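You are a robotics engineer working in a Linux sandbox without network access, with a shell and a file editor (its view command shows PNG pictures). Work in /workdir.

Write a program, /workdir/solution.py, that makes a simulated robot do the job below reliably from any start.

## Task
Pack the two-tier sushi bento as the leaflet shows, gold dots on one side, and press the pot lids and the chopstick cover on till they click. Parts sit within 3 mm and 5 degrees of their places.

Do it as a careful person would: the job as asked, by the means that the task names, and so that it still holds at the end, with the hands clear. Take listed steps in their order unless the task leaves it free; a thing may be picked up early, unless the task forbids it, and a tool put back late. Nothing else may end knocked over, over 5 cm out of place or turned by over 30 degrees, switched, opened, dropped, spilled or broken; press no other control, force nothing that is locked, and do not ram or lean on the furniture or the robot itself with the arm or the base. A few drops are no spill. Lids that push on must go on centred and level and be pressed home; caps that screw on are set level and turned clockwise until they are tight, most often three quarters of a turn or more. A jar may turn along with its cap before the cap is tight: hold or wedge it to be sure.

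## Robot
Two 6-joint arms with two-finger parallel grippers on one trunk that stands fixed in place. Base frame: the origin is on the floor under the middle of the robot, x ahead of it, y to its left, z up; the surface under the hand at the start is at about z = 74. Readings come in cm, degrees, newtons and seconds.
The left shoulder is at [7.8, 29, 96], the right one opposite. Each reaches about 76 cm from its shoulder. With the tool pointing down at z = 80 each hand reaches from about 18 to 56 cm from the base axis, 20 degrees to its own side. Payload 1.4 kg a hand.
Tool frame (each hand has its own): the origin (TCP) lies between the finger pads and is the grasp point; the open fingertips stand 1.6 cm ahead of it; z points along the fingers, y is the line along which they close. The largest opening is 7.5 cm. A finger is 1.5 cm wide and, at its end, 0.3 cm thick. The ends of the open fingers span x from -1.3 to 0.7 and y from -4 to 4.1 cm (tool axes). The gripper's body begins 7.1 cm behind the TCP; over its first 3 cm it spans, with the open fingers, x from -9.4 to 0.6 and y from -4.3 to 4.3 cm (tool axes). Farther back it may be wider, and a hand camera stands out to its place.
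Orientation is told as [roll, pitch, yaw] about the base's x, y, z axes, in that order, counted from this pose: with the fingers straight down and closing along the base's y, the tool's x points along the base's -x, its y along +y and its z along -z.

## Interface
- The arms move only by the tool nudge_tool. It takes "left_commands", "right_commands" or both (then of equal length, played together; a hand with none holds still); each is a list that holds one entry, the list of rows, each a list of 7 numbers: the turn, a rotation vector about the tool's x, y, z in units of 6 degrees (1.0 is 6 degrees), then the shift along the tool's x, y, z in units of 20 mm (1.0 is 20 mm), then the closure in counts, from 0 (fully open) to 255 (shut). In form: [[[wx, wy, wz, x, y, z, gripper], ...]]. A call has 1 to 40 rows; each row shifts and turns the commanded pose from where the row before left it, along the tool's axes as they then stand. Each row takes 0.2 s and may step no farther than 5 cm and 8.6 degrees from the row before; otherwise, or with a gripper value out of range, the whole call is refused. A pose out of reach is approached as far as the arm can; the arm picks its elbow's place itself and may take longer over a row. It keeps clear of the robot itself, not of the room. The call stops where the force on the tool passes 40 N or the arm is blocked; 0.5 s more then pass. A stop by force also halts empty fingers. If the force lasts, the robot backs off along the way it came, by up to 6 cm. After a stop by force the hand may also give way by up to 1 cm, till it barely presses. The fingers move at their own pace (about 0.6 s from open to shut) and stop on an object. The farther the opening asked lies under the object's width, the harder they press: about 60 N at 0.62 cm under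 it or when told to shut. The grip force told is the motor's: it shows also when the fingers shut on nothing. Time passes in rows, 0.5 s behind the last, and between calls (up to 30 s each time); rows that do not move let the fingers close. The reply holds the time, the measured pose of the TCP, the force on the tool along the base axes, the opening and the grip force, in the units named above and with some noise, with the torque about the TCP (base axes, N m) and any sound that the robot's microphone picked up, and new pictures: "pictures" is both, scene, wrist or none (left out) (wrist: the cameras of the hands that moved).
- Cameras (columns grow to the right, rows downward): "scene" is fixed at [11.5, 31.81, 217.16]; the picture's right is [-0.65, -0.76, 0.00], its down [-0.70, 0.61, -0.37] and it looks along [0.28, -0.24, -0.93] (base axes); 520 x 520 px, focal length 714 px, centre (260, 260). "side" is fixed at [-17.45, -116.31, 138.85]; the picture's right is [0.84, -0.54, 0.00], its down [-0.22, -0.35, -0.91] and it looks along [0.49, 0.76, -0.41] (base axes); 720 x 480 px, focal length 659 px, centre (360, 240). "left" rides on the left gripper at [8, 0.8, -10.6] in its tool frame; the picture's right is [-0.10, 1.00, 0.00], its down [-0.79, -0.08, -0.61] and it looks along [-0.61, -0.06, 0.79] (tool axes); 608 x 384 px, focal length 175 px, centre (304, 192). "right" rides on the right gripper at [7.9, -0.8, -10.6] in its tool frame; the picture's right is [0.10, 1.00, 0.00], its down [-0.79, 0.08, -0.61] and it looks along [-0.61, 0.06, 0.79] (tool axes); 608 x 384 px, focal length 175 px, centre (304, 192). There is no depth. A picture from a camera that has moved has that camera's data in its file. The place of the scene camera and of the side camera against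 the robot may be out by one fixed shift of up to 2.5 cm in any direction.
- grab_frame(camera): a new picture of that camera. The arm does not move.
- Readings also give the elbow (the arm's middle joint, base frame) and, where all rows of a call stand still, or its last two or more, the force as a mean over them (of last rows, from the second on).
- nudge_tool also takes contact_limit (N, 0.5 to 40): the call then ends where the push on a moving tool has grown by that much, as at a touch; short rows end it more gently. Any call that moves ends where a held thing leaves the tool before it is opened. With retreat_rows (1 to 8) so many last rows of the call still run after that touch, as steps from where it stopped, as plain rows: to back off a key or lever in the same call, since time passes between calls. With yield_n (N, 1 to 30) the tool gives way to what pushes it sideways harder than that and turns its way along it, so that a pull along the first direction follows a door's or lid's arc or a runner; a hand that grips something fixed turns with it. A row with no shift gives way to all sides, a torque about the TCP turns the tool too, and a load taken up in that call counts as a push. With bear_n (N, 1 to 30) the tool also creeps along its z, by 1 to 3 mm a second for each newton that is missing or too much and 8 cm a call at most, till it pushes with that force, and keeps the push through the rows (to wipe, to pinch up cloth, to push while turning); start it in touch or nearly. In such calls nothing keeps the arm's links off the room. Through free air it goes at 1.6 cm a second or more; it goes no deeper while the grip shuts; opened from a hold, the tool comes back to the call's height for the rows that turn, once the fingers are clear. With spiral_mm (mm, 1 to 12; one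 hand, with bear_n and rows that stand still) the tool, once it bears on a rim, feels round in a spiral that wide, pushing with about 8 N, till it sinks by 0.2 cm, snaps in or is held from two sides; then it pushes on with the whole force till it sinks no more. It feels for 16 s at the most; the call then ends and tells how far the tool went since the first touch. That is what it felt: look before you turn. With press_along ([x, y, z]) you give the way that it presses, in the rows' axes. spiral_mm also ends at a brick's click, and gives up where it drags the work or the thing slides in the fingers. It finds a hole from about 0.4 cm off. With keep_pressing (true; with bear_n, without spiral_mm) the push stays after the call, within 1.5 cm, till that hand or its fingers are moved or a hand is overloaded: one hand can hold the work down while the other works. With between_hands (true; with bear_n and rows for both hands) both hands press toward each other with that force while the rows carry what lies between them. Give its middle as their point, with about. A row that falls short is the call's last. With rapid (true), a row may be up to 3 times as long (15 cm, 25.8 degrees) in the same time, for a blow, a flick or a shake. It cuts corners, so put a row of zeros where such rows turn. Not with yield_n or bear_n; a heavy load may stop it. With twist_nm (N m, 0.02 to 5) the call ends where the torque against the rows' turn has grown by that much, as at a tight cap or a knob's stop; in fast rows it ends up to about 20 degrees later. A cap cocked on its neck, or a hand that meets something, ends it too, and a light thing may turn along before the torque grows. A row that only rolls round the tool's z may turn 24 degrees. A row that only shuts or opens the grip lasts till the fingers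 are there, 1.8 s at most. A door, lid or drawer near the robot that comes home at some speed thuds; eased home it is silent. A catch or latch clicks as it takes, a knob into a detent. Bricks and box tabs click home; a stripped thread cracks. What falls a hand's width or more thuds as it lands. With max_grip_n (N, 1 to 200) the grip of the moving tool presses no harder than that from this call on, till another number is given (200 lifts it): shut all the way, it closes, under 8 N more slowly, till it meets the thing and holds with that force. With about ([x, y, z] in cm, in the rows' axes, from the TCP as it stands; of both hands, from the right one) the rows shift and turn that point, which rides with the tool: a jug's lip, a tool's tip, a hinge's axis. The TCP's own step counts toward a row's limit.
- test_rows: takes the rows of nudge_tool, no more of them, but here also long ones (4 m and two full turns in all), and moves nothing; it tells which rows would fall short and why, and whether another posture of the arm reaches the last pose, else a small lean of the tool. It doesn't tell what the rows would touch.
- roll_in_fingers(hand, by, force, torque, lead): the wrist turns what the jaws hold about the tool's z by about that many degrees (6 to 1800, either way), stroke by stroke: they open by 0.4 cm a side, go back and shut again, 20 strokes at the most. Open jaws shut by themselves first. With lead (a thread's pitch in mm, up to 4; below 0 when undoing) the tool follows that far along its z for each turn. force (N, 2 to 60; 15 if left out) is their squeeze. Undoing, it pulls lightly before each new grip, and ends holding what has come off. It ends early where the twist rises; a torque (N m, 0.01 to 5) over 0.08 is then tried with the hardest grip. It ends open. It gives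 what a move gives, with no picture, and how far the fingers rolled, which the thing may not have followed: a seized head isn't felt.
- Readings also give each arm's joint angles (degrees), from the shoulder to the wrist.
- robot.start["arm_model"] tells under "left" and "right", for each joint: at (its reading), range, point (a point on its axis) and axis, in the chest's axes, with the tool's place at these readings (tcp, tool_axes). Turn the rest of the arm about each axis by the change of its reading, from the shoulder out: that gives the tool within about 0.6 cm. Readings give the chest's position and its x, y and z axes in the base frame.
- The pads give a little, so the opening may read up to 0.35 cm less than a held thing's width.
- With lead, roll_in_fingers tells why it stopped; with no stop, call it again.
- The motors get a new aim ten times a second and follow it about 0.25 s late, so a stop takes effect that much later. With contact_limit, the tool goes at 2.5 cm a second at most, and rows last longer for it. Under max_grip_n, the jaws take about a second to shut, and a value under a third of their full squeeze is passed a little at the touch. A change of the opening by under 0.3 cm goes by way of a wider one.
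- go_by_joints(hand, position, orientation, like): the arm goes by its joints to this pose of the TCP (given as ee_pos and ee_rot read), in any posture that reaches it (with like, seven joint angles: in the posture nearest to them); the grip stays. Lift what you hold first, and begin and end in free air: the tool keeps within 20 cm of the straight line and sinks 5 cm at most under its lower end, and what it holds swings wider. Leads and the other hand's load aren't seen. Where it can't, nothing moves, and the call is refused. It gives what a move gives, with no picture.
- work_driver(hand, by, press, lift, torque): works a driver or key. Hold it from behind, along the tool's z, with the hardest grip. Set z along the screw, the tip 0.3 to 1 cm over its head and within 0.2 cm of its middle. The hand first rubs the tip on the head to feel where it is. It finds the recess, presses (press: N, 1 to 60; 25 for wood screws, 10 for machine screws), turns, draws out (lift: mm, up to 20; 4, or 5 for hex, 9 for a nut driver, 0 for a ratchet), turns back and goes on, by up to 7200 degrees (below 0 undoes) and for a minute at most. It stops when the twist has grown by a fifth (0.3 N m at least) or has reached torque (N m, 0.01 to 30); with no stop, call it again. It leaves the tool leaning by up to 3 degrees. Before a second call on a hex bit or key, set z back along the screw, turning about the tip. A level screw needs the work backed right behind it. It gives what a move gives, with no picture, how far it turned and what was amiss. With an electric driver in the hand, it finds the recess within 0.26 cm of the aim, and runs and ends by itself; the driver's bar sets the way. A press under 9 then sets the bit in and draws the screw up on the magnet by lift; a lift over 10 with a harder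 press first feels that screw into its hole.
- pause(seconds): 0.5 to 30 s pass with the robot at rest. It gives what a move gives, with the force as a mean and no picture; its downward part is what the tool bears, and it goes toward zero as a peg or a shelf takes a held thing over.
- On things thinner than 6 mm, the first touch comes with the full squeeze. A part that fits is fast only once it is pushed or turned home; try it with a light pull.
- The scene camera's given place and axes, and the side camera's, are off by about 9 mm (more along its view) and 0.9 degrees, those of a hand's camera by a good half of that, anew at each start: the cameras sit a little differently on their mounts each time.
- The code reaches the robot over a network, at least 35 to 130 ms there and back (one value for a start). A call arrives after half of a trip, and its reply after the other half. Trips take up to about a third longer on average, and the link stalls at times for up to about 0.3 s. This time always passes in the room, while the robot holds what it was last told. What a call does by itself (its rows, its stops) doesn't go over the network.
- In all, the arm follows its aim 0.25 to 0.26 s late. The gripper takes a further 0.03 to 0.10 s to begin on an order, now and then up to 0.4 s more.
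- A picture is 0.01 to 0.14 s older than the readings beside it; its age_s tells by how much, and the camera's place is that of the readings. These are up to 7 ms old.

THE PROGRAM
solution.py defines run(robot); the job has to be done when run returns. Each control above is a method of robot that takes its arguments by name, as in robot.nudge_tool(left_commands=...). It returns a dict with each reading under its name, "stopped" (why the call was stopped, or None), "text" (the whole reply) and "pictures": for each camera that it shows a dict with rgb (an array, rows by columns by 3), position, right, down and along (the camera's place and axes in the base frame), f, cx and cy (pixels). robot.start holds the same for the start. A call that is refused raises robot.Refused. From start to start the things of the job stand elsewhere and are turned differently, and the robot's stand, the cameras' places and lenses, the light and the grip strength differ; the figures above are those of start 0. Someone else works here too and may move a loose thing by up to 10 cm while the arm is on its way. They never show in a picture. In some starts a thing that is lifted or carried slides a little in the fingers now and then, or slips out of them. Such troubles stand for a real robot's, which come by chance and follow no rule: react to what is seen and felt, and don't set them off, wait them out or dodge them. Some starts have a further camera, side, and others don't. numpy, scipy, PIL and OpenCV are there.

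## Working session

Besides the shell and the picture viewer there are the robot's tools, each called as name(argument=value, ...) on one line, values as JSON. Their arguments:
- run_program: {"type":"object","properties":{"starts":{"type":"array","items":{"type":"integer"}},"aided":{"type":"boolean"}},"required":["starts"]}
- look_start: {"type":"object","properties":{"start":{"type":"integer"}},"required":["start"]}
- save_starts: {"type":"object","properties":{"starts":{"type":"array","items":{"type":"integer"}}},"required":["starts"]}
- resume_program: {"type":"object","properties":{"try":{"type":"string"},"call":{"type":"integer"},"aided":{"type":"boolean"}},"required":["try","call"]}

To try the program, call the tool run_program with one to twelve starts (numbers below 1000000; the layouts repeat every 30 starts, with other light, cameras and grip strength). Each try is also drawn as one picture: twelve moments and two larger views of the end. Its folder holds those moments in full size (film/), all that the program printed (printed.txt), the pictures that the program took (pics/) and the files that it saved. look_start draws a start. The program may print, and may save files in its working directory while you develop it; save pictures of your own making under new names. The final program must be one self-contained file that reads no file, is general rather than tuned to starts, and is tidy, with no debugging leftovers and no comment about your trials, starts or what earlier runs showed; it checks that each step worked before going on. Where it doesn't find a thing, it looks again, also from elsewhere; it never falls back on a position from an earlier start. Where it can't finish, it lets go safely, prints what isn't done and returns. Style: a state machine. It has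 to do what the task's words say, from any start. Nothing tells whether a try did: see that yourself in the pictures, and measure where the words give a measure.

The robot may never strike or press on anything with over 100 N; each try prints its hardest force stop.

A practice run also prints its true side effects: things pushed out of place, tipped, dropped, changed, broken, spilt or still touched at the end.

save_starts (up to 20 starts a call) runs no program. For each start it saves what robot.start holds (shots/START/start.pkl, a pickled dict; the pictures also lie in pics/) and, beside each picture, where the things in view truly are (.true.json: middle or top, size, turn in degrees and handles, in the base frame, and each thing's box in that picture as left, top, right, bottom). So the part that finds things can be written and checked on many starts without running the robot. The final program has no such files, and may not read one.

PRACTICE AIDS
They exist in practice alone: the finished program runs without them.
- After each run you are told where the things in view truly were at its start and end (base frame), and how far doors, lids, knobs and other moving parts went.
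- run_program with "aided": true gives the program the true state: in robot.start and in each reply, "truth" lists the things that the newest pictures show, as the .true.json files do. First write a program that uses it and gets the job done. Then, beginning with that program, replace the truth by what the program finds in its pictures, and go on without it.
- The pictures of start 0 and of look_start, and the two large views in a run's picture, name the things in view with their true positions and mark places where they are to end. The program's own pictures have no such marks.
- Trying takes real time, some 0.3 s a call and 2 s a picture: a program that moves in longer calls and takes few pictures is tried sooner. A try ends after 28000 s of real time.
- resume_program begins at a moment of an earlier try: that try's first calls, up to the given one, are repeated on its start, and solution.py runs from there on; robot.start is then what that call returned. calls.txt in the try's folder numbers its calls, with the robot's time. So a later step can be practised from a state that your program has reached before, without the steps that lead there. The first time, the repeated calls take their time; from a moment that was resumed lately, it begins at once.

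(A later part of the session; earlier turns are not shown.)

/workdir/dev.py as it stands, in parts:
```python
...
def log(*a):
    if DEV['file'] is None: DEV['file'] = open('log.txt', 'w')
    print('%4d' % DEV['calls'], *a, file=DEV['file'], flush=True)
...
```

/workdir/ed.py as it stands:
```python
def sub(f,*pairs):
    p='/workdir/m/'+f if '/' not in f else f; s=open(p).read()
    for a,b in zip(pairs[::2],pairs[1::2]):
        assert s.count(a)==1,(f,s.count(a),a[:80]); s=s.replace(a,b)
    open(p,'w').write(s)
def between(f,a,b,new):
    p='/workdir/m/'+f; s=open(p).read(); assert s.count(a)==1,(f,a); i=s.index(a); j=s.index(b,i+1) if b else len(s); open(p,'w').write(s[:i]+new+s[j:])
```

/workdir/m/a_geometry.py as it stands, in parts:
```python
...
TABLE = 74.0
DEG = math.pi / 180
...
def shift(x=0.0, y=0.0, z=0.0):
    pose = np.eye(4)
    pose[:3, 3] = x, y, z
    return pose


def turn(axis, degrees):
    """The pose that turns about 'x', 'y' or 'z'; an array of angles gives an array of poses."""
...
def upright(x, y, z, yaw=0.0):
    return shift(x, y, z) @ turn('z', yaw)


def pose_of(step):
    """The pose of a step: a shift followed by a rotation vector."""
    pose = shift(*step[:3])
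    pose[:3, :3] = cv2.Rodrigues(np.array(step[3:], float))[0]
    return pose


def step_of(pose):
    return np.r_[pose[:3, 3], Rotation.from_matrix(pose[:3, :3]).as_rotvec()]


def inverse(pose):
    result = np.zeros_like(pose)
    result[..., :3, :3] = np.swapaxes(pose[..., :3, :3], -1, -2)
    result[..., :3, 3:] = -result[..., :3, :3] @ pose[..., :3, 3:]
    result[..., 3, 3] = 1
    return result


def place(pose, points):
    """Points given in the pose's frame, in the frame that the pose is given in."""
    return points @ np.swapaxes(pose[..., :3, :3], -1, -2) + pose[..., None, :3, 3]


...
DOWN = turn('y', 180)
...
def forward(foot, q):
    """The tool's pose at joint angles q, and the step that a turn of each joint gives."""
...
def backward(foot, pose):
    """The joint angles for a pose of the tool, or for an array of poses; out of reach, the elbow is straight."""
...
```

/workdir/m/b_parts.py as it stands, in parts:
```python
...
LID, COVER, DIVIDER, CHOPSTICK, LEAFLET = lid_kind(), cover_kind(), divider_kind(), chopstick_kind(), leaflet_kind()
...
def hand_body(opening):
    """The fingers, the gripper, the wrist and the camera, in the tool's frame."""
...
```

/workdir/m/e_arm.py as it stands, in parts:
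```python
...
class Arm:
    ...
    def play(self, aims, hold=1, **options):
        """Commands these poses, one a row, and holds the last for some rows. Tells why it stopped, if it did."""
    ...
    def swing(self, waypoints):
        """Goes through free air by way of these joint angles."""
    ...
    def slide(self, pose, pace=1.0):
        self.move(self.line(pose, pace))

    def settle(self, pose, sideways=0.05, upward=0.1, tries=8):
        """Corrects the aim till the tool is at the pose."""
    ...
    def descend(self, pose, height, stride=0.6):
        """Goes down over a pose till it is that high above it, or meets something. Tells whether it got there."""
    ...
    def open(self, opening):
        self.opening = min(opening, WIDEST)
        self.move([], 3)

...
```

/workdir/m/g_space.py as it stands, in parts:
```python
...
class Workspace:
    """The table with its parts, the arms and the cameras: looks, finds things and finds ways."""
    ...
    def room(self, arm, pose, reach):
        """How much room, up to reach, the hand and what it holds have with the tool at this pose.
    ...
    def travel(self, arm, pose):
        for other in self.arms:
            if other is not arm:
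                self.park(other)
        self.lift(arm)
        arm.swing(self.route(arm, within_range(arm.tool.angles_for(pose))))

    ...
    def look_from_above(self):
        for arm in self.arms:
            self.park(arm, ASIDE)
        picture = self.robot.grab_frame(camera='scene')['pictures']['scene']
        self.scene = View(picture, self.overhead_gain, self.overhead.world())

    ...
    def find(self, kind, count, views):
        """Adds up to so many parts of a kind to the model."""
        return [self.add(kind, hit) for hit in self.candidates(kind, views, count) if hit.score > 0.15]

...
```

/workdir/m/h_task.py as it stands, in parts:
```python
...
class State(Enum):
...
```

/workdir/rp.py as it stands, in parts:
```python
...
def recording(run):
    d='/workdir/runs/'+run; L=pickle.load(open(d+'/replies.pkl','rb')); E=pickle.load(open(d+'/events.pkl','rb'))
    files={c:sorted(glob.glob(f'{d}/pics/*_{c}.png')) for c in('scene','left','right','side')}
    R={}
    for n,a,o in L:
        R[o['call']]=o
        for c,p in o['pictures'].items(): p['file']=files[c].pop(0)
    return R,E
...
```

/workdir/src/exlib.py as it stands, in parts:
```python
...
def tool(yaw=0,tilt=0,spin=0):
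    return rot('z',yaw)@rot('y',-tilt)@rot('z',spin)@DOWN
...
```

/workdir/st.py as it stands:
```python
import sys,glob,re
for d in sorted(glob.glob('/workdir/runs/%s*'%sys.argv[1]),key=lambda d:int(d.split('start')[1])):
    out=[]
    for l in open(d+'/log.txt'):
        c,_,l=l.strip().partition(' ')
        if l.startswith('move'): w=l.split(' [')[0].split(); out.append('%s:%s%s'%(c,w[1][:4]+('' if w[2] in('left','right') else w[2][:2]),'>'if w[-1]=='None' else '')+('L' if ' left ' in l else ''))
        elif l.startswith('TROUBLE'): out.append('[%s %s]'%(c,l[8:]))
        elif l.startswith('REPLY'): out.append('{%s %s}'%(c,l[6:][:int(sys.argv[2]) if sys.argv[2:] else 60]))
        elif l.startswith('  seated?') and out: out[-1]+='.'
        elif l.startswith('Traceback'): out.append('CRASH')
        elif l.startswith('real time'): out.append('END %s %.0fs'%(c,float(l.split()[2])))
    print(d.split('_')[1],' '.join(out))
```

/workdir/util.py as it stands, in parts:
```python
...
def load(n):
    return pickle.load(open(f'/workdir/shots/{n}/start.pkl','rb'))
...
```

```bash
cd /workdir && python3 - <<'E'
import json,glob
for s in (3,10,19):
    f=glob.glob(f'shots/{s}/**/*scene*.true.json',recursive=True)[0]
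    t=json.load(open(f)); t=t['things'] if isinstance(t,dict) else t
    print(s,[(x['name'],x['centre']) for x in t if 'leaf' in x['name'] or 'tier' in x['name']])
E
cat build.py
```

```text
3 [('black bento tier', [49.1, -21.3, 76.1]), ('red bento tier', [56.7, -47.8, 76.4])]
10 [('black bento tier', [42.5, -25.0, 76.1]), ('red bento tier', [53.8, -49.0, 76.4])]
19 [('black bento tier', [37.2, -24.0, 76.1]), ('red bento tier', [48.6, -50.8, 76.4])]
import glob,sys,re
src=''.join(open(f).read() for f in sorted(glob.glob('/workdir/m/*.py')))
if sys.argv[1:2]==['final']:
    src=''.join(l for l in src.splitlines(True) if not l.rstrip().endswith('#D'))
else:
    src+=''.join('\n'+open(f).read() for f in sys.argv[1:])+open('/workdir/dev.py').read()
open('/workdir/solution.py','w').write(src); compile(src,'s','exec'); print(len(src.splitlines()),'lines')
```

```bash
cd /workdir && cp -r m bak/m_0000 && cat > x_dither.py <<'E'

def run(robot):
    space = Workspace(robot); space.look_from_above(); space.find(LEAFLET, 1, [space.scene])
    arm = space.right; rng = np.random.default_rng(1)
    for radius, pitch in ((38, 15), (54, 30), (64, 46)):
        base = upright(6, -30, 84, -35) @ shift(radius) @ turn('y', -pitch) @ DOWN
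        log('room', space.room(arm, base, 3), backward(arm.foot, base))
        arm.swing([backward(arm.foot, shift(z=4) @ base), backward(arm.foot, base)])
        for method in ('plain', 'd0.5', 'd1.0', 'd2', 'slow1', 'down'):
            leads, qs = [], []
            for k in range(9):
                target = shift(*rng.uniform(-0.3, 0.3, 3)) @ base
                q = backward(arm.foot, target)
                if method == 'plain': way = [q]
                elif method == 'down': way = [backward(arm.foot, shift(z=z) @ target) for z in (0.7, 1.5, 1.5, 1.1, 0.7, 0.3, 0)]
                elif method == 'slow1': way = [q + a * np.array([0.6, 1, -1, 1, 1, 1]) for a in (1, 1, -0.75, -0.75, 0.55, 0.55, -0.4, -0.4, 0.25, 0.25, -0.12, -0.12, 0)]
                else: way = [q + float(method[1:]) * a * np.array([0.6, 1, -1, 1, 1, 1]) for a in (0.5, -1, 0.8, -0.65, 0.5, -0.4, 0.3, -0.2, 0.1, 0)]
                arm.play([forward(arm.foot, x)[0] for x in way])
                leads.append(step_of(inverse(arm.aim) @ arm.tool.reading)); qs.append(arm.tool.angles - q)
            leads = np.array(leads)
            world = leads[:, :3] @ (turn('z', 35) @ base)[:3, :3].T
            log(radius, method, 'mean', world.mean(0), 'std', world.std(0), 'q mean', np.mean(qs, 0), 'q std', np.std(qs, 0))
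E
python3 build.py x_dither.py
```

```text
1984 lines
```

run_program(starts=[3,10])

```text
start 3: the program ran to its end; ended at 433 s after 168 calls; force stops 0; side effects: none; picture: runs/018_start3/film.png
truly, at the start (base frame, cm): black bento tier middle [49.1, -21.3, 76.1], turned -95.0 degrees; red bento tier middle [56.7, -47.8, 76.4], turned -83.0 degrees; bento divider middle [30.4, 17.7, 75.9], turned -87.0 degrees; bento divider middle [33.5, 17.9, 75.9], turned -87.0 degrees; bento divider middle [36.7, 18.1, 75.9], turned -87.0 degrees; carrot maki middle [59.3, -2.1, 75.9], turned -13.0 degrees; carrot maki middle [44.2, 21.1, 75.6], turned 0.0 degrees; avocado maki middle [30.8, -7.4, 75.3], turned -135.0 degrees; avocado maki middle [29.9, 5.7, 75.3], turned 92.0 degrees; cabbage maki middle [53.2, -3.4, 75.9], turned -134.0 degrees; cabbage maki middle [56.2, 27.8, 75.3], turned -78.0 degrees; rice paper roll middle [43.4, -0.6, 75.5], turned 177.0 degrees; rice ball middle [46.6, 11.5, 75.9], turned 179.0 degrees; peanut sauce pot middle [31.7, -59.0, 75.1], turned 1.0 degrees; chilli sauce pot middle [44.5, -62.9, 75.1], turned 96.0 degrees; bento lid middle [38.8, -44.4, 75.2], turned -83.0 degrees
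truly, at the end (base frame, cm): black bento tier middle [49.1, -21.3, 76.1], turned -95.0 degrees; red bento tier middle [56.7, -47.8, 76.4], turned -83.0 degrees; bento divider middle [30.4, 17.7, 75.9], turned -87.0 degrees; bento divider middle [33.5, 17.9, 75.9], turned -87.0 degrees; bento divider middle [36.7, 18.1, 75.9], turned -87.0 degrees; carrot maki middle [59.3, -2.1, 75.9], turned -13.0 degrees; carrot maki middle [44.2, 21.1, 75.6], turned 0.0 degrees; avocado maki middle [30.8, -7.4, 75.3], turned -135.0 degrees; avocado maki middle [29.9, 5.7, 75.3], turned 92.0 degrees; cabbage maki middle [53.2, -3.4, 75.9], turned -134.0 degrees; cabbage maki middle [56.2, 27.8, 75.3], turned -78.0 degrees; rice paper roll middle [43.4, -0.6, 75.5], turned 177.0 degrees; rice ball middle [46.6, 11.5, 75.9], turned 179.0 degrees; peanut sauce pot middle [31.7, -59.0, 75.1], turned 1.0 degrees; chilli sauce pot middle [44.5, -62.9, 75.1], turned 96.0 degrees; bento lid middle [38.8, -44.4, 75.2], turned -83.0 degrees

start 10: the program ran to its end; ended at 422 s after 168 calls; force stops 0; side effects: none; picture: runs/018_start10/film.png
truly, at the start (base frame, cm): black bento tier middle [42.5, -25.0, 76.1], turned -90.0 degrees; red bento tier middle [53.8, -49.0, 76.4], turned -79.0 degrees; bento divider middle [24.5, 15.1, 75.9], turned -97.0 degrees; bento divider middle [27.6, 14.7, 75.9], turned -97.0 degrees; bento divider middle [30.8, 14.3, 75.9], turned -97.0 degrees; carrot maki middle [62.0, 13.3, 75.3], turned 131.0 degrees; carrot maki middle [61.7, 0.8, 75.3], turned -146.0 degrees; avocado maki middle [52.2, -2.3, 75.9], turned -148.0 degrees; avocado maki middle [40.5, 22.4, 75.3], turned -71.0 degrees; cabbage maki middle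 [36.1, -11.5, 75.3], turned -87.0 degrees; cabbage maki middle [40.0, 0.2, 75.6], turned 16.0 degrees; rice paper roll middle [44.6, 9.1, 76.1], turned 111.0 degrees; rice ball middle [26.6, -2.4, 75.7], turned -84.0 degrees; peanut sauce pot middle [30.5, -63.5, 75.1], turned -22.0 degrees; chilli sauce pot middle [39.0, -75.1, 75.1], turned -25.0 degrees; bento lid middle [33.7, -46.4, 75.2], turned 0.0 degrees
truly, at the end (base frame, cm): black bento tier middle [42.5, -25.0, 76.1], turned -90.0 degrees; red bento tier middle [53.8, -49.0, 76.4], turned -79.0 degrees; bento divider middle [24.5, 15.1, 75.9], turned -97.0 degrees; bento divider middle [27.6, 14.7, 75.9], turned -97.0 degrees; bento divider middle [30.8, 14.3, 75.9], turned -97.0 degrees; carrot maki middle [62.0, 13.3, 75.3], turned 131.0 degrees; carrot maki middle [61.7, 0.8, 75.3], turned -146.0 degrees; avocado maki middle [52.2, -2.3, 75.9], turned -148.0 degrees; avocado maki middle [40.5, 22.4, 75.3], turned -71.0 degrees; cabbage maki middle [36.1, -11.5, 75.3], turned -87.0 degrees; cabbage maki middle [40.0, 0.2, 75.6], turned 16.0 degrees; rice paper roll middle [44.6, 9.1, 76.1], turned 111.0 degrees; rice ball middle [26.6, -2.4, 75.7], turned -84.0 degrees; peanut sauce pot middle [30.5, -63.5, 75.1], turned -22.0 degrees; chilli sauce pot middle [39.0, -75.1, 75.1], turned -25.0 degrees; bento lid middle [33.7, -46.4, 75.2], turned 0.0 degrees
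```

```bash
cd /workdir; for d in runs/018*; do grep -v swing $d/log.txt | cut -c1-200; done
```

```text
   0   route 0.3 0 0
   1   route 0.3 0 0
   3 found leaflet [  0.79  74.8  -21.2  -87.5 ]
   3 room 3.0 [-35.    25.89  90.97  48.13  -0.    -0.  ]
  13 38 plain mean [-0.01  0.06 -0.05] std [0.08 0.09 0.15] q mean [ 0.11  0.02  0.09 -0.12 -0.09 -0.22] q std [0.15 0.29 0.26 0.22 0.08 0.16]
  22 38 d0.5 mean [-0.03  0.01  0.01] std [0.05 0.04 0.07] q mean [ 0.03 -0.05  0.04  0.04 -0.02 -0.04] q std [0.04 0.17 0.13 0.11 0.13 0.1 ]
  31 38 d1.0 mean [ 0.04 -0.01  0.02] std [0.04 0.04 0.06] q mean [ 0.03  0.09 -0.2   0.15 -0.12 -0.04] q std [0.06 0.17 0.14 0.1  0.08 0.07]
  40 38 d2 mean [0.08 0.05 0.  ] std [0.06 0.07 0.08] q mean [ 0.1   0.16 -0.25  0.09 -0.08 -0.17] q std [0.1  0.21 0.17 0.11 0.1  0.14]
  49 38 slow1 mean [ 0.04  0.08 -0.08] std [0.09 0.05 0.07] q mean [ 0.13  0.17 -0.06 -0.09 -0.09 -0.24] q std [0.07 0.15 0.2  0.15 0.12 0.07]
  58 38 down mean [0.27 0.14 0.19] std [0.05 0.08 0.07] q mean [ 0.27  0.06 -0.52  0.1  -0.21 -0.29] q std [0.13 0.13 0.2  0.15 0.06 0.15]
  58 room 3.0 [-35.    47.62  57.98  44.4    0.     0.  ]
  68 54 plain mean [ 0.16  0.2  -0.07] std [0.12 0.07 0.18] q mean [ 0.2   0.44 -0.62  0.16 -0.03 -0.27] q std [0.08 0.25 0.2  0.23 0.06 0.12]
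  77 54 d0.5 mean [ 0.21  0.13 -0.19] std [0.08 0.03 0.15] q mean [ 0.17  0.72 -0.87  0.23 -0.16 -0.17] q std [0.04 0.19 0.21 0.17 0.11 0.07]
  86 54 d1.0 mean [ 0.16  0.1  -0.23] std [0.08 0.05 0.1 ] q mean [ 0.15  0.62 -0.59  0.03 -0.17 -0.12] q std [0.05 0.17 0.37 0.27 0.13 0.09]
  95 54 d2 mean [ 0.14  0.03 -0.18] std [0.1  0.06 0.13] q mean [ 0.05  0.46 -0.4  -0.07 -0.05  0.07] q std [0.08 0.17 0.29 0.11 0.11 0.07]
 104 54 slow1 mean [ 0.06 -0.   -0.27] std [0.1  0.04 0.17] q mean [ 0.01  0.37 -0.05 -0.29 -0.05 -0.03] q std [0.03 0.18 0.46 0.34 0.13 0.08]
 113 54 down mean [0.19 0.04 0.24] std [0.05 0.08 0.11] q mean [ 0.09 -0.09 -0.24 -0.11 -0.2  -0.15] q std [0.1  0.19 0.2  0.09 0.09 0.13]
 113 room 3.0 [-35.    60.82  40.64  32.54   0.    -0.  ]
 123 64 plain mean [ 0.05  0.08 -0.31] std [0.08 0.07 0.36] q mean [ 0.05  0.31  0.15 -0.52  0.06 -0.1 ] q std [0.08 0.52 0.48 0.33 0.08 0.11]
 132 64 d0.5 mean [ 0.09  0.04 -0.38] std [0.09 0.06 0.25] q mean [ 0.02  0.72 -0.62  0.08  0.03  0.02] q std [0.05 0.17 0.53 0.4  0.07 0.1 ]
 141 64 d1.0 mean [ 0.11  0.07 -0.27] std [0.06 0.04 0.17] q mean [ 0.07  0.69 -0.79  0.23 -0.06 -0.1 ] q std [0.04 0.19 0.25 0.22 0.1  0.07]
 150 64 d2 mean [ 0.14 -0.03 -0.23] std [0.04 0.07 0.23] q mean [-0.04  0.6  -0.63  0.02  0.07  0.05] q std [0.06 0.24 0.22 0.23 0.08 0.08]
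 159 64 slow1 mean [ 0.08  0.02 -0.29] std [0.07 0.07 0.13] q mean [ 0.02  0.5  -0.3  -0.16 -0.03  0.01] q std [0.06 0.29 0.48 0.32 0.06 0.09]
 168 64 down mean [0.08 0.05 0.12] std [0.08 0.05 0.21] q mean [ 0.07 -0.17  0.26 -0.45 -0.11 -0.01] q std [0.06 0.11 0.26 0.17 0.08 0.07]
 168 real time 270.50494599342346 cpu 3.621085488
   0   route 0.3 0 0
   1   route 0.3 0 0
   3 found leaflet [  0.59  76.6  -25.25 -92.5 ]
   3 room 3.0 [-35.    25.89  90.97  48.13  -0.    -0.  ]
  13 38 plain mean [ 0.01 -0.08 -0.  ] std [0.1  0.09 0.14] q mean [-0.21 -0.05  0.11 -0.16  0.25  0.14] q std [0.13 0.25 0.19 0.22 0.05 0.12]
  22 38 d0.5 mean [ 0.01 -0.   -0.02] std [0.03 0.05 0.08] q mean [-0.01  0.02  0.03 -0.07  0.   -0.04] q std [0.06 0.14 0.13 0.15 0.08 0.08]
  31 38 d1.0 mean [ 0.08  0.01 -0.02] std [0.04 0.05 0.03] q mean [ 0.02  0.18 -0.24  0.07 -0.04 -0.07] q std [0.05 0.09 0.1  0.09 0.06 0.14]
  40 38 d2 mean [0.06 0.06 0.02] std [0.05 0.04 0.07] q mean [ 0.12  0.11 -0.21  0.1  -0.09 -0.14] q std [0.08 0.11 0.14 0.16 0.08 0.07]
  49 38 slow1 mean [0.1  0.11 0.02] std [0.04 0.04 0.07] q mean [ 0.17  0.13 -0.23  0.05 -0.09 -0.31] q std [0.08 0.09 0.18 0.19 0.11 0.1 ]
  58 38 down mean [0.26 0.1  0.22] std [0.07 0.06 0.07] q mean [ 0.2   0.07 -0.64  0.29 -0.2  -0.27] q std [0.1  0.18 0.18 0.15 0.07 0.14]
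  58 room 3.0 [-35.    47.62  57.98  44.4    0.     0.  ]
  68 54 plain mean [ 0.2   0.04 -0.02] std [0.14 0.06 0.25] q mean [ 0.07  0.39 -0.6   0.08 -0.09  0.01] q std [0.07 0.25 0.35 0.26 0.06 0.11]
  77 54 d0.5 mean [ 0.23  0.1  -0.22] std [0.06 0.05 0.14] q mean [ 0.14  0.73 -0.79  0.08 -0.15 -0.13] q std [0.04 0.19 0.24 0.2  0.08 0.08]
  86 54 d1.0 mean [ 0.18  0.11 -0.24] std [0.05 0.08 0.09] q mean [ 0.16  0.64 -0.6  -0.01 -0.17 -0.2 ] q std [0.08 0.1  0.24 0.18 0.03 0.09]
  95 54 d2 mean [ 0.14  0.02 -0.17] std [0.07 0.03 0.11] q mean [ 0.05  0.46 -0.45 -0.   -0.08 -0.04] q std [0.05 0.14 0.18 0.16 0.13 0.05]
 104 54 slow1 mean [ 0.08  0.02 -0.21] std [0.06 0.05 0.11] q mean [ 0.03  0.4  -0.25 -0.1  -0.04 -0.07] q std [0.04 0.11 0.26 0.21 0.13 0.08]
 113 54 down mean [ 0.21 -0.03  0.22] std [0.05 0.09 0.12] q mean [-0.04  0.02 -0.42 -0.    0.   -0.09] q std [0.11 0.14 0.16 0.12 0.1  0.17]
 113 room 3.0 [-35.    60.82  40.64  32.54   0.    -0.  ]
 123 64 plain mean [ 0.13 -0.05 -0.41] std [0.09 0.04 0.38] q mean [-0.09  0.8  -0.66 -0.05  0.18 -0.01] q std [0.05 0.37 0.26 0.2  0.08 0.08]
 132 64 d0.5 mean [ 0.13 -0.   -0.26] std [0.05 0.05 0.13] q mean [ 0.01  0.65 -0.69  0.09 -0.04  0.02] q std [0.07 0.19 0.39 0.34 0.11 0.03]
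 141 64 d1.0 mean [ 0.18  0.02 -0.2 ] std [0.06 0.05 0.16] q mean [ 0.04  0.68 -0.83  0.1  -0.08 -0.  ] q std [0.07 0.09 0.39 0.32 0.11 0.08]
 150 64 d2 mean [ 0.13 -0.02 -0.35] std [0.07 0.07 0.15] q mean [-0.01  0.74 -0.66 -0.01 -0.01  0.02] q std [0.08 0.2  0.39 0.28 0.09 0.08]
 159 64 slow1 mean [ 0.1  -0.03 -0.38] std [0.09 0.02 0.2 ] q mean [-0.    0.65 -0.39 -0.21 -0.09  0.06] q std [0.04 0.17 0.42 0.23 0.09 0.05]
 168 64 down mean [ 0.09 -0.    0.15] std [0.05 0.08 0.11] q mean [ 0.07 -0.04 -0.13 -0.09 -0.28 -0.03] q std [0.09 0.1  0.17 0.13 0.1  0.1 ]
 168 real time 278.33835673332214 cpu 3.617662355
```

```bash
cd /workdir && cat > far.py <<'E'
import json,glob,numpy as np,math
for s in range(40):
    T={}
    for f in glob.glob(f'shots/{s}/**/*.true.json',recursive=True):
        t=json.load(open(f)); t=t['things'] if isinstance(t,dict) else t
        for x in t: T[(x['name'],tuple(x['centre']))]=x
    out=[]
    for x in T.values():
        c=np.array(x['centre']); d=[(np.hypot(*(c[:2]-f)),f) for f in ((6,30),(6,-30))]; r,f=min(d)
        az=math.degrees(math.atan2(c[1]-f[1],c[0]-f[0]))
        a=(x['yaw']+90-az+90)%180-90
        if r>68 or ('roll' in x['name'] and r>58 and abs(a)>40): out.append('%s(%.0f,%.0f,%.1f) r%.1f/%.0f%s'%(x['name'][:9],*c,r,max(d)[0],' a%.0f'%a if 'roll' in x['name'] else ''))
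    if out: print(s,'; '.join(out))
E
python3 far.py; python3 - <<'E'
import json,glob
t=json.load(open(glob.glob('/workdir/shots/9/**/*scene*.true.json',recursive=True)[0])); t=t['things'] if isinstance(t,dict) else t
print([x for x in t if 'roll' in x['name']])
E
```

```text
0 rice pape(66,13,76.1) r62.4/74 a41
1 carrot ma(78,10,75.3) r74.6/82; cabbage m(73,16,75.3) r68.7/81
2 avocado m(74,18,75.3) r69.2/83; cabbage m(70,-1,75.3) r69.9/71
4 rice pape(63,5,75.8) r62.4/67 a88
7 rice pape(72,20,75.5) r66.7/83 a-73
9 rice pape(74,-2,75.5) r73.5/75 a-81
13 cabbage m(76,5,75.3) r74.2/78; chilli sa(68,-68,75.1) r73.2/116
14 carrot ma(68,-0,75.3) r69.1/69
15 carrot ma(70,2,75.3) r69.8/72; cabbage m(76,9,75.3) r73.1/80
16 cabbage m(76,20,75.3) r71.1/86
17 carrot ma(72,3,75.3) r71.4/74
18 avocado m(75,22,75.3) r69.1/86; rice pape(77,13,75.5) r73.1/83 a-70
21 carrot ma(71,7,75.3) r69.4/75; chilli sa(66,-70,75.1) r72.4/117
24 rice pape(67,7,75.9) r65.1/72 a68
26 carrot ma(69,-4,75.3) r68.6/72
30 rice pape(66,13,76.1) r62.4/74 a41
31 carrot ma(78,10,75.3) r74.6/82; cabbage m(73,16,75.3) r68.7/81
32 avocado m(74,18,75.3) r69.2/83; cabbage m(70,-1,75.3) r69.9/71
34 rice pape(63,5,75.8) r62.4/67 a88
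37 rice pape(72,20,75.5) r66.7/83 a-73
39 rice pape(74,-2,75.5) r73.5/75 a-81
[{'name': 'rice paper roll', 'centre': [73.8, -1.5, 75.5], 'size': [3.4, 9.0, 3.0], 'yaw': 32.0, 'tilt': 0, 'foot_top_z': [74.0, 77.0], 'box': [419, 255, 436, 292]}]
```

```bash
cd /workdir && grep -h REPLY runs/01[5-7]*/log.txt | cut -c6-330 | sed 's/[0-9.]\+/N/g' | sort | uniq -c | sort -rn | head -20; ls runs/017_start5/pics | head -5;  ls runs/017_start5/pics | tail -3; sed -n 1,12p runs/017_start5/calls.txt | cut -c1-150
```

```text
      7 REPLY None [] {'right hand out of reach, approached as far as the arm can': "row N (row N: the arm would meet the robot's body; short by N cm and N degrees)"}
      4 REPLY None [] {'heard': 'snap'}
      2 REPLY None [] {'right hand out of reach, approached as far as the arm can': "row N (row N: the arm would meet the robot's body; short by N cm and N degrees)", 'stops so far': 'N, the hardest at N N'}
      2 REPLY None [] {'heard': 'thud, thud, thud, thud'}
      1 REPLY stopped in row N (right hand): the held thing left the tool; the commanded pose is now the measured one [] {'heard': 'thud', 'stopped in row N (right hand)': 'the held thing left the tool; the commanded pose is now the measured one'}
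      1 REPLY stopped in row N (right hand): the force on the tool passed its limit at N N (the readings are from after the stop); the commanded pose is now the measured one [] {'stops so far': 'N, the hardest at N N', 'stopped in row N (right hand)': 'the force on the tool passed its limit at N N (the readings are from after th
      1 REPLY None [] {'heard': 'thud, thud'}
      1 REPLY None [] {'heard': 'snap', 'stops so far': 'N, the hardest at N N'}
000_left.json
000_left.png
000_right.json
000_right.png
000_scene.json
987_right.png
992_right.json
992_right.png
1 4.9 s nudge_tool
2 9.5 s nudge_tool
3 9.5 s grab_frame
4 14.8 s nudge_tool
5 20.6 s nudge_tool
6 21.3 s nudge_tool
7 24.3 s nudge_tool
8 25.1 s nudge_tool
9 28.1 s nudge_tool
10 28.8 s nudge_tool
11 32.2 s nudge_tool
12 33.0 s nudge_tool
```

```bash
cd /workdir && python3 st.py 017 20 | cut -c1-1200; python3 - <<'E'
import pickle
L=pickle.load(open('/workdir/runs/017_start5/replies.pkl','rb'))
print(len(L)); 
for n,a,o in L[500:503]: print(n, o['call'], list(o), o['text'][-300:])
E
```

```text
start0 42:redti. 106:diviL [135 the left hand is held back]....... 262:divi [283 the divider has not come along] [304 the red tier is not where it was] END 305 351s
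start3 42:redti. 91:divi.. 148:chilpo. 199:peanpo... 282:potli {315 None [] {'heard': 's}. [339 the right hand is held back] [343 the right hand is held back] {345 None [] {'right hand} [345 the right hand is held back] {346 None [] {'right hand} [347 row 1 steps farther than a row can; nothing moved] {351 None [] {'heard': 't} {352 None [] {'heard': 't} 356:potli>. [400 the pot lid is out of reach] [407 the pot lid is out of reach] 410:ricepa [430 the right hand is held back] [440 the rice paper roll is out of reach] [447 the rice paper roll is out of reach] 449:riceba [476 the red tier is not where it was] [482 the red tier is not to be found] [488 the red tier is not to be found] END 488 661s
start5 44:redti. 99:divi. 150:chilpo.............. [458 the chilli pot does not go in]............ [719 the peanut pot is not where it was] [726 the peanut pot is not where it was] 736:peanpo> {759 stopped in row 2 (ri} [759 the right arm stopped: stopped in row 2 (right hand): the force on the tool passed its limit at 40 N (the readings are from after the stop); the commanded pose is now the measured one] 764:potli {809 None [] {'heard': 's}. [829 the right hand is held back] [833 the right hand is held back] {834 None [] {'right hand} {835 None [] {'right hand} [835 the right hand is held back] [840 the pot lid is out of reach] [847 the pot lid is out of reach] [854 the pot lid is out of reach] 857:ricepa. 931:ricepa. 981:riceba. 1053:lid. [1134 the right hand is held back] [1138 the right hand is held back]...... [1218 the right hand is held back] END 1219 1210s
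start6 46:redti. 95:divi [163 the right hand is held back]......... [328 the right hand is held back] [350 the right hand is held back] END 351 377s
start10 44:redti. 96:divi.. 161:divi. 203:chilpo [205 the chilli pot is not where it was] 211:chilpo {230 stopped in row 18 (r} [230 the right arm stopped: stopped in row 18 (right hand): the held thing left the tool; the commanded pose is now the measured one] 238:chilpo. 284:peanpo. 326:potli. {386 None [] {'heard': 's} [391 the right hand is held back] {395 None [] {'right hand} [395 the right hand is held back] {398 None [] {'right hand} {399 None [] {'right hand} [399 the right hand is held back] 403:potli {435 None [] {'heard': 's}. [456 the right hand is held back] [460 the right hand is held back] {461 None [] {'right hand} {462 None [] {'right hand} [462 the right hand is held back] 465:ricepa. 542:riceba. [609 the right hand is held back]... [680 the right hand is held back].. [751 the right hand is held back] END 752 881s
start19 44:redti. 92:divi. 139:divi.. 191:chilpo. 236:peanpo. [281 the pot lid is not where it was] 287:potli {321 None [] {'heard': 's}. [343 the right hand is held back] [347 the right hand is held back] [350 the right hand is held back] [353 the right hand is held back] [356 the right hand is held back] [360 the right hand is held back] {363 None [] {'heard': 't} [364 the right hand is held back] [367 the right hand is held back] [370 the right hand is held back] [373 the right hand is held back] [376 the right hand is held back] [380 the right hand is held back] [384 the right hand is held back] [388 the right hand is held back] [391 the right hand is held back] END 391 431s
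1220
nudge_tool 500 ['stopped', 'text', 'clock', 'left_ee_pos', 'left_ee_rot', 'left_force', 'left_mean force', 'left_moment', 'left_width', 'left_gripper_force', 'left_joint angles', 'left_elbow', 'right_ee_pos', 'right_ee_rot', 'right_force', 'right_mean force', 'right_moment', 'right_width', 'right_gripper_force', 'right_joint angles', 'right_elbow', "right joints allow a turn about the tool's z of", 'chest position', 'chest axes', 'truth', 'pictures', 'call'] width: 3.29
right_gripper_force: 14.9
right_joint angles: [7.4, 35.9, 0.0, 99.0, 45.7, 127.8, 79.1]
right_elbow: [23.07, -27.81, 117.5]
right joints allow a turn about the tool's z of: [30.0, -210.0]
chest position: [-0.02, -0.0, 95.99]
chest axes: [[1.0, 0.0, 0.0], [0.0, 1.0, 0.0], [0.0, 0.0, 1.0]]
nudge_tool 501 ['stopped', 'text', 'clock', 'left_ee_pos', 'left_ee_rot', 'left_force', 'left_moment', 'left_width', 'left_gripper_force', 'left_joint angles', 'left_elbow', 'right_ee_pos', 'right_ee_rot', 'right_force', 'right_moment', 'right_width', 'right_gripper_force', 'right_joint angles', 'right_elbow', "right joints allow a turn about the tool's z of", 'chest position', 'chest axes', 'truth', 'pictures', 'call'] idth: 3.29
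right_gripper_force: 14.6
right_joint angles: [7.3, 35.8, 0.0, 98.9, 45.1, 127.9, 78.9]
right_elbow: [23.21, -27.68, 117.58]
right joints allow a turn about the tool's z of: [30.0, -200.0]
chest position: [-0.02, -0.0, 95.99]
chest axes: [[1.0, 0.0, 0.0], [0.0, 1.0, 0.0], [0.0, 0.0, 1.0]]
nudge_tool 502 ['stopped', 'text', 'clock', 'left_ee_pos', 'left_ee_rot', 'left_force', 'left_moment', 'left_width', 'left_gripper_force', 'left_joint angles', 'left_elbow', 'right_ee_pos', 'right_ee_rot', 'right_force', 'right_moment', 'right_width', 'right_gripper_force', 'right_joint angles', 'right_elbow', "right joints allow a turn about the tool's z of", 'chest position', 'chest axes', 'truth', 'pictures', 'call'] idth: 3.29
right_gripper_force: 15.2
right_joint angles: [7.1, 35.8, 0.0, 98.8, 44.6, 127.9, 78.7]
right_elbow: [23.21, -27.68, 117.58]
right joints allow a turn about the tool's z of: [30.0, -200.0]
chest position: [-0.02, -0.0, 95.99]
chest axes: [[1.0, 0.0, 0.0], [0.0, 1.0, 0.0], [0.0, 0.0, 1.0]]
```

```bash
cd /workdir && export OMP_NUM_THREADS=1 && python3 - <<'E'
import re
from ed import *
sub('/workdir/rp.py',"""    files={c:sorted(glob.glob(f'{d}/pics/*_{c}.png')) for c in('scene','left','right','side')}
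""","","""p['file']=files[c].pop(0)""","""p['file']='%s/pics/%03d_%s.png'%(d,o['call'],c)""")
E
cat > stiff.py <<'E'
from rp import *
def pose(o,s):
    p=shift(*o[s+'_ee_pos']); p[:3,:3]=Rotation.from_euler('xyz',o[s+'_ee_rot'],degrees=True).as_matrix(); return p@DOWN
for run,upto in (('018_start3',999),('017_start3',330),('017_start6',160),('017_start5',700)):
    L=pickle.load(open(f'runs/{run}/replies.pkl','rb')); s='right'; foot=(6,-30); aim=pose(L[0][2],s); D=[];T=[]
    for n,a,o in L[1:upto]:
        if s+'_commands' not in a: continue
        for r in a[s+'_commands'][0]: aim=aim@pose_of(np.r_[np.array(r[3:6])*2,np.array(r[:3])*6*DEG])
        if o['stopped']: aim=pose(o,s)
        P=pose(o,s); q=backward(foot,P); J=forward(foot,q)[1]
        F=np.array(o[s+'_force']); M=np.array(o[s+'_moment'])*100+np.cross(P[:3,3],F)
        D.append(backward(foot,aim)-q); T.append(-J.T@np.r_[F,M])
    D=np.array(D);T=np.array(T)
    print(run,[('%.1f r%.2f'%(np.polyfit(D[:,k],T[:,k],1)[0],np.corrcoef(D[:,k],T[:,k])[0,1])) for k in range(6)], 'Ncm/deg; range',D.std(0))
E
python3 stiff.py
```

```text
018_start3 ['9.5 r0.05', '18.3 r0.21', '8.4 r0.10', '-11.7 r-0.14', '-2.6 r-0.05', '2.6 r0.13'] Ncm/deg; range [0.14 0.35 0.38 0.24 0.15 0.15]
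017_start3 ['12.6 r0.08', '52.0 r0.47', '24.7 r0.32', '2.7 r0.05', '10.6 r0.36', '3.0 r0.15'] Ncm/deg; range [0.15 0.46 0.51 0.46 0.35 0.21]
017_start6 ['17.3 r0.11', '53.7 r0.51', '47.6 r0.48', '9.8 r0.25', '4.6 r0.13', '6.1 r0.27'] Ncm/deg; range [0.14 0.48 0.47 0.68 0.26 0.2 ]
017_start5 ['1.2 r0.01', '88.2 r0.75', '56.4 r0.48', '8.0 r0.19', '14.3 r0.58', '5.2 r0.28'] Ncm/deg; range [0.16 0.53 0.38 0.52 0.56 0.25]
```

```bash
cd /workdir && cat > x_cam.py <<'E'

def hook(job, state):
    if state.name != 'CHOOSE': return state
    space = job.space; arm = space.left; arm.opening = 0.0
    def tool(radius, pitch, z, spin=0): return upright(6, 30, z, -14) @ shift(radius) @ turn('y', -pitch) @ turn('z', spin) @ DOWN @ shift(z=-1.6)
    space.travel(arm, tool(64, 45, 84))
    for pitch in (42, 54, 60, 66, 72):
        arm.settle(tool(66, pitch, 83), 0.5, 0.5)
        goal = tool(66, pitch, TABLE)
        arm.descend(goal, -1.5, 0.5)
        tip = (arm.pose() @ shift(z=1.6))[:3, 3]
        log('PITCH', pitch, 'tip', tip, 'true pitch %.1f' % math.degrees(math.acos(-arm.pose()[2, 2])), 'model lowest', place(arm.pose(), hand_body(0.0).corners)[:, 2].min(), arm.reply['left_force'], arm.reply['left_moment'])
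        arm.slide(shift(z=4) @ arm.pose())
    for radius, pitch, spin in ((57, 15, 0), (57, 25, 70)):
        arm.settle(tool(radius, pitch, 82, spin), 0.5, 0.5)
        arm.descend(tool(radius, pitch, TABLE, spin), -1.5, 0.5)
        start = arm.aim
        for k in list(range(1, 9)) + [6, 4, 2, 0]:
            arm.play([shift(z=-0.5 * k) @ start], 2)
            P = arm.tool.reading; q = backward(arm.foot, P); J = forward(arm.foot, q)[1]
            F = np.array(arm.reply['left_force']); M = np.array(arm.reply['left_moment']) * 100 + np.cross(P[:3, 3], F)
            log('PUSH', k, P[:3, 3], F, 'dq', backward(arm.foot, arm.aim) - q, 'tau', (-J.T @ np.r_[F, M]).round())
        arm.slide(shift(z=4) @ arm.pose())
    return State.DONE
E
python3 build.py x_cam.py
```

```text
1986 lines
```

run_program(starts=[3], aided=true)

```text
start 3: the program ran to its end; ended at 254 s after 136 calls; force stops 0; side effects: none; picture: runs/019_start3/film.png
truly, at the start (base frame, cm): black bento tier middle [49.1, -21.3, 76.1], turned -95.0 degrees; red bento tier middle [56.7, -47.8, 76.4], turned -83.0 degrees; bento divider middle [30.4, 17.7, 75.9], turned -87.0 degrees; bento divider middle [33.5, 17.9, 75.9], turned -87.0 degrees; bento divider middle [36.7, 18.1, 75.9], turned -87.0 degrees; carrot maki middle [59.3, -2.1, 75.9], turned -13.0 degrees; carrot maki middle [44.2, 21.1, 75.6], turned 0.0 degrees; avocado maki middle [30.8, -7.4, 75.3], turned -135.0 degrees; avocado maki middle [29.9, 5.7, 75.3], turned 92.0 degrees; cabbage maki middle [53.2, -3.4, 75.9], turned -134.0 degrees; cabbage maki middle [56.2, 27.8, 75.3], turned -78.0 degrees; rice paper roll middle [43.4, -0.6, 75.5], turned 177.0 degrees; rice ball middle [46.6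, 11.5, 75.9], turned 179.0 degrees; peanut sauce pot middle [31.7, -59.0, 75.1], turned 1.0 degrees; chilli sauce pot middle [44.5, -62.9, 75.1], turned 96.0 degrees; bento lid middle [38.8, -44.4, 75.2], turned -83.0 degrees
truly, at the end (base frame, cm): black bento tier middle [49.1, -21.3, 76.1], turned -95.0 degrees; red bento tier middle [56.7, -47.8, 76.4], turned -83.0 degrees; bento divider middle [30.4, 17.7, 75.9], turned -87.0 degrees; bento divider middle [33.5, 17.9, 75.9], turned -87.0 degrees; bento divider middle [36.7, 18.1, 75.9], turned -87.0 degrees; carrot maki middle [59.3, -2.1, 75.9], turned -13.0 degrees; carrot maki middle [44.2, 21.1, 75.6], turned 0.0 degrees; avocado maki middle [30.8, -7.4, 75.3], turned -135.0 degrees; avocado maki middle [29.9, 5.7, 75.3], turned 92.0 degrees; cabbage maki middle [53.2, -3.4, 75.9], turned -134.0 degrees; cabbage maki middle [56.2, 27.8, 75.3], turned -78.0 degrees; rice paper roll middle [43.4, -0.6, 75.5], turned 177.0 degrees; rice ball middle [46.6, 11.5, 75.9], turned 179.0 degrees; peanut sauce pot middle [31.7, -59.0, 75.1], turned 1.0 degrees; chilli sauce pot middle [44.5, -62.9, 75.1], turned 96.0 degrees; bento lid middle [38.8, -44.4, 75.2], turned -83.0 degrees
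CRASH    return self._answer()
           ~~~~~~~~~~~~^^
Refused: row 15 steps farther than a row can; nothing moved
```

```bash
cd /workdir && grep -h "PITCH\|PUSH\|TROUB\|REPLY\|Error" runs/019*/log.txt | sed 's/  */ /g' | cut -c1-200
```

```text
 64 PITCH 42 tip [70.2 13.81 74.15] true pitch 42.7 model lowest 73.74429116074494 [-1.8, 0.6, 1.2] [-0.05, -0.19, 0.02]
 87 PITCH 54 tip [70.15 14.02 74.69] true pitch 53.9 model lowest 73.71148950652571 [-0.9, 1.0, 1.4] [0.07, 0.25, -0.01]
 106 PITCH 60 tip [70.06 14.07 76.46] true pitch 60.1 model lowest 73.691771845876 [-1.7, 0.6, 3.4] [0.1, 0.4, 0.07]
 122 PITCH 66 tip [70.29 14.07 78.29] true pitch 66.4 model lowest 73.72466551532368 [0.3, -0.5, 2.3] [0.09, 0.4, 0.04]
 134 PITCH 72 tip [70.27 14.1 79.97] true pitch 72.3 model lowest 73.78433750394748 [-1.0, -0.3, 2.0] [-0.01, 0.06, 0.01]
```

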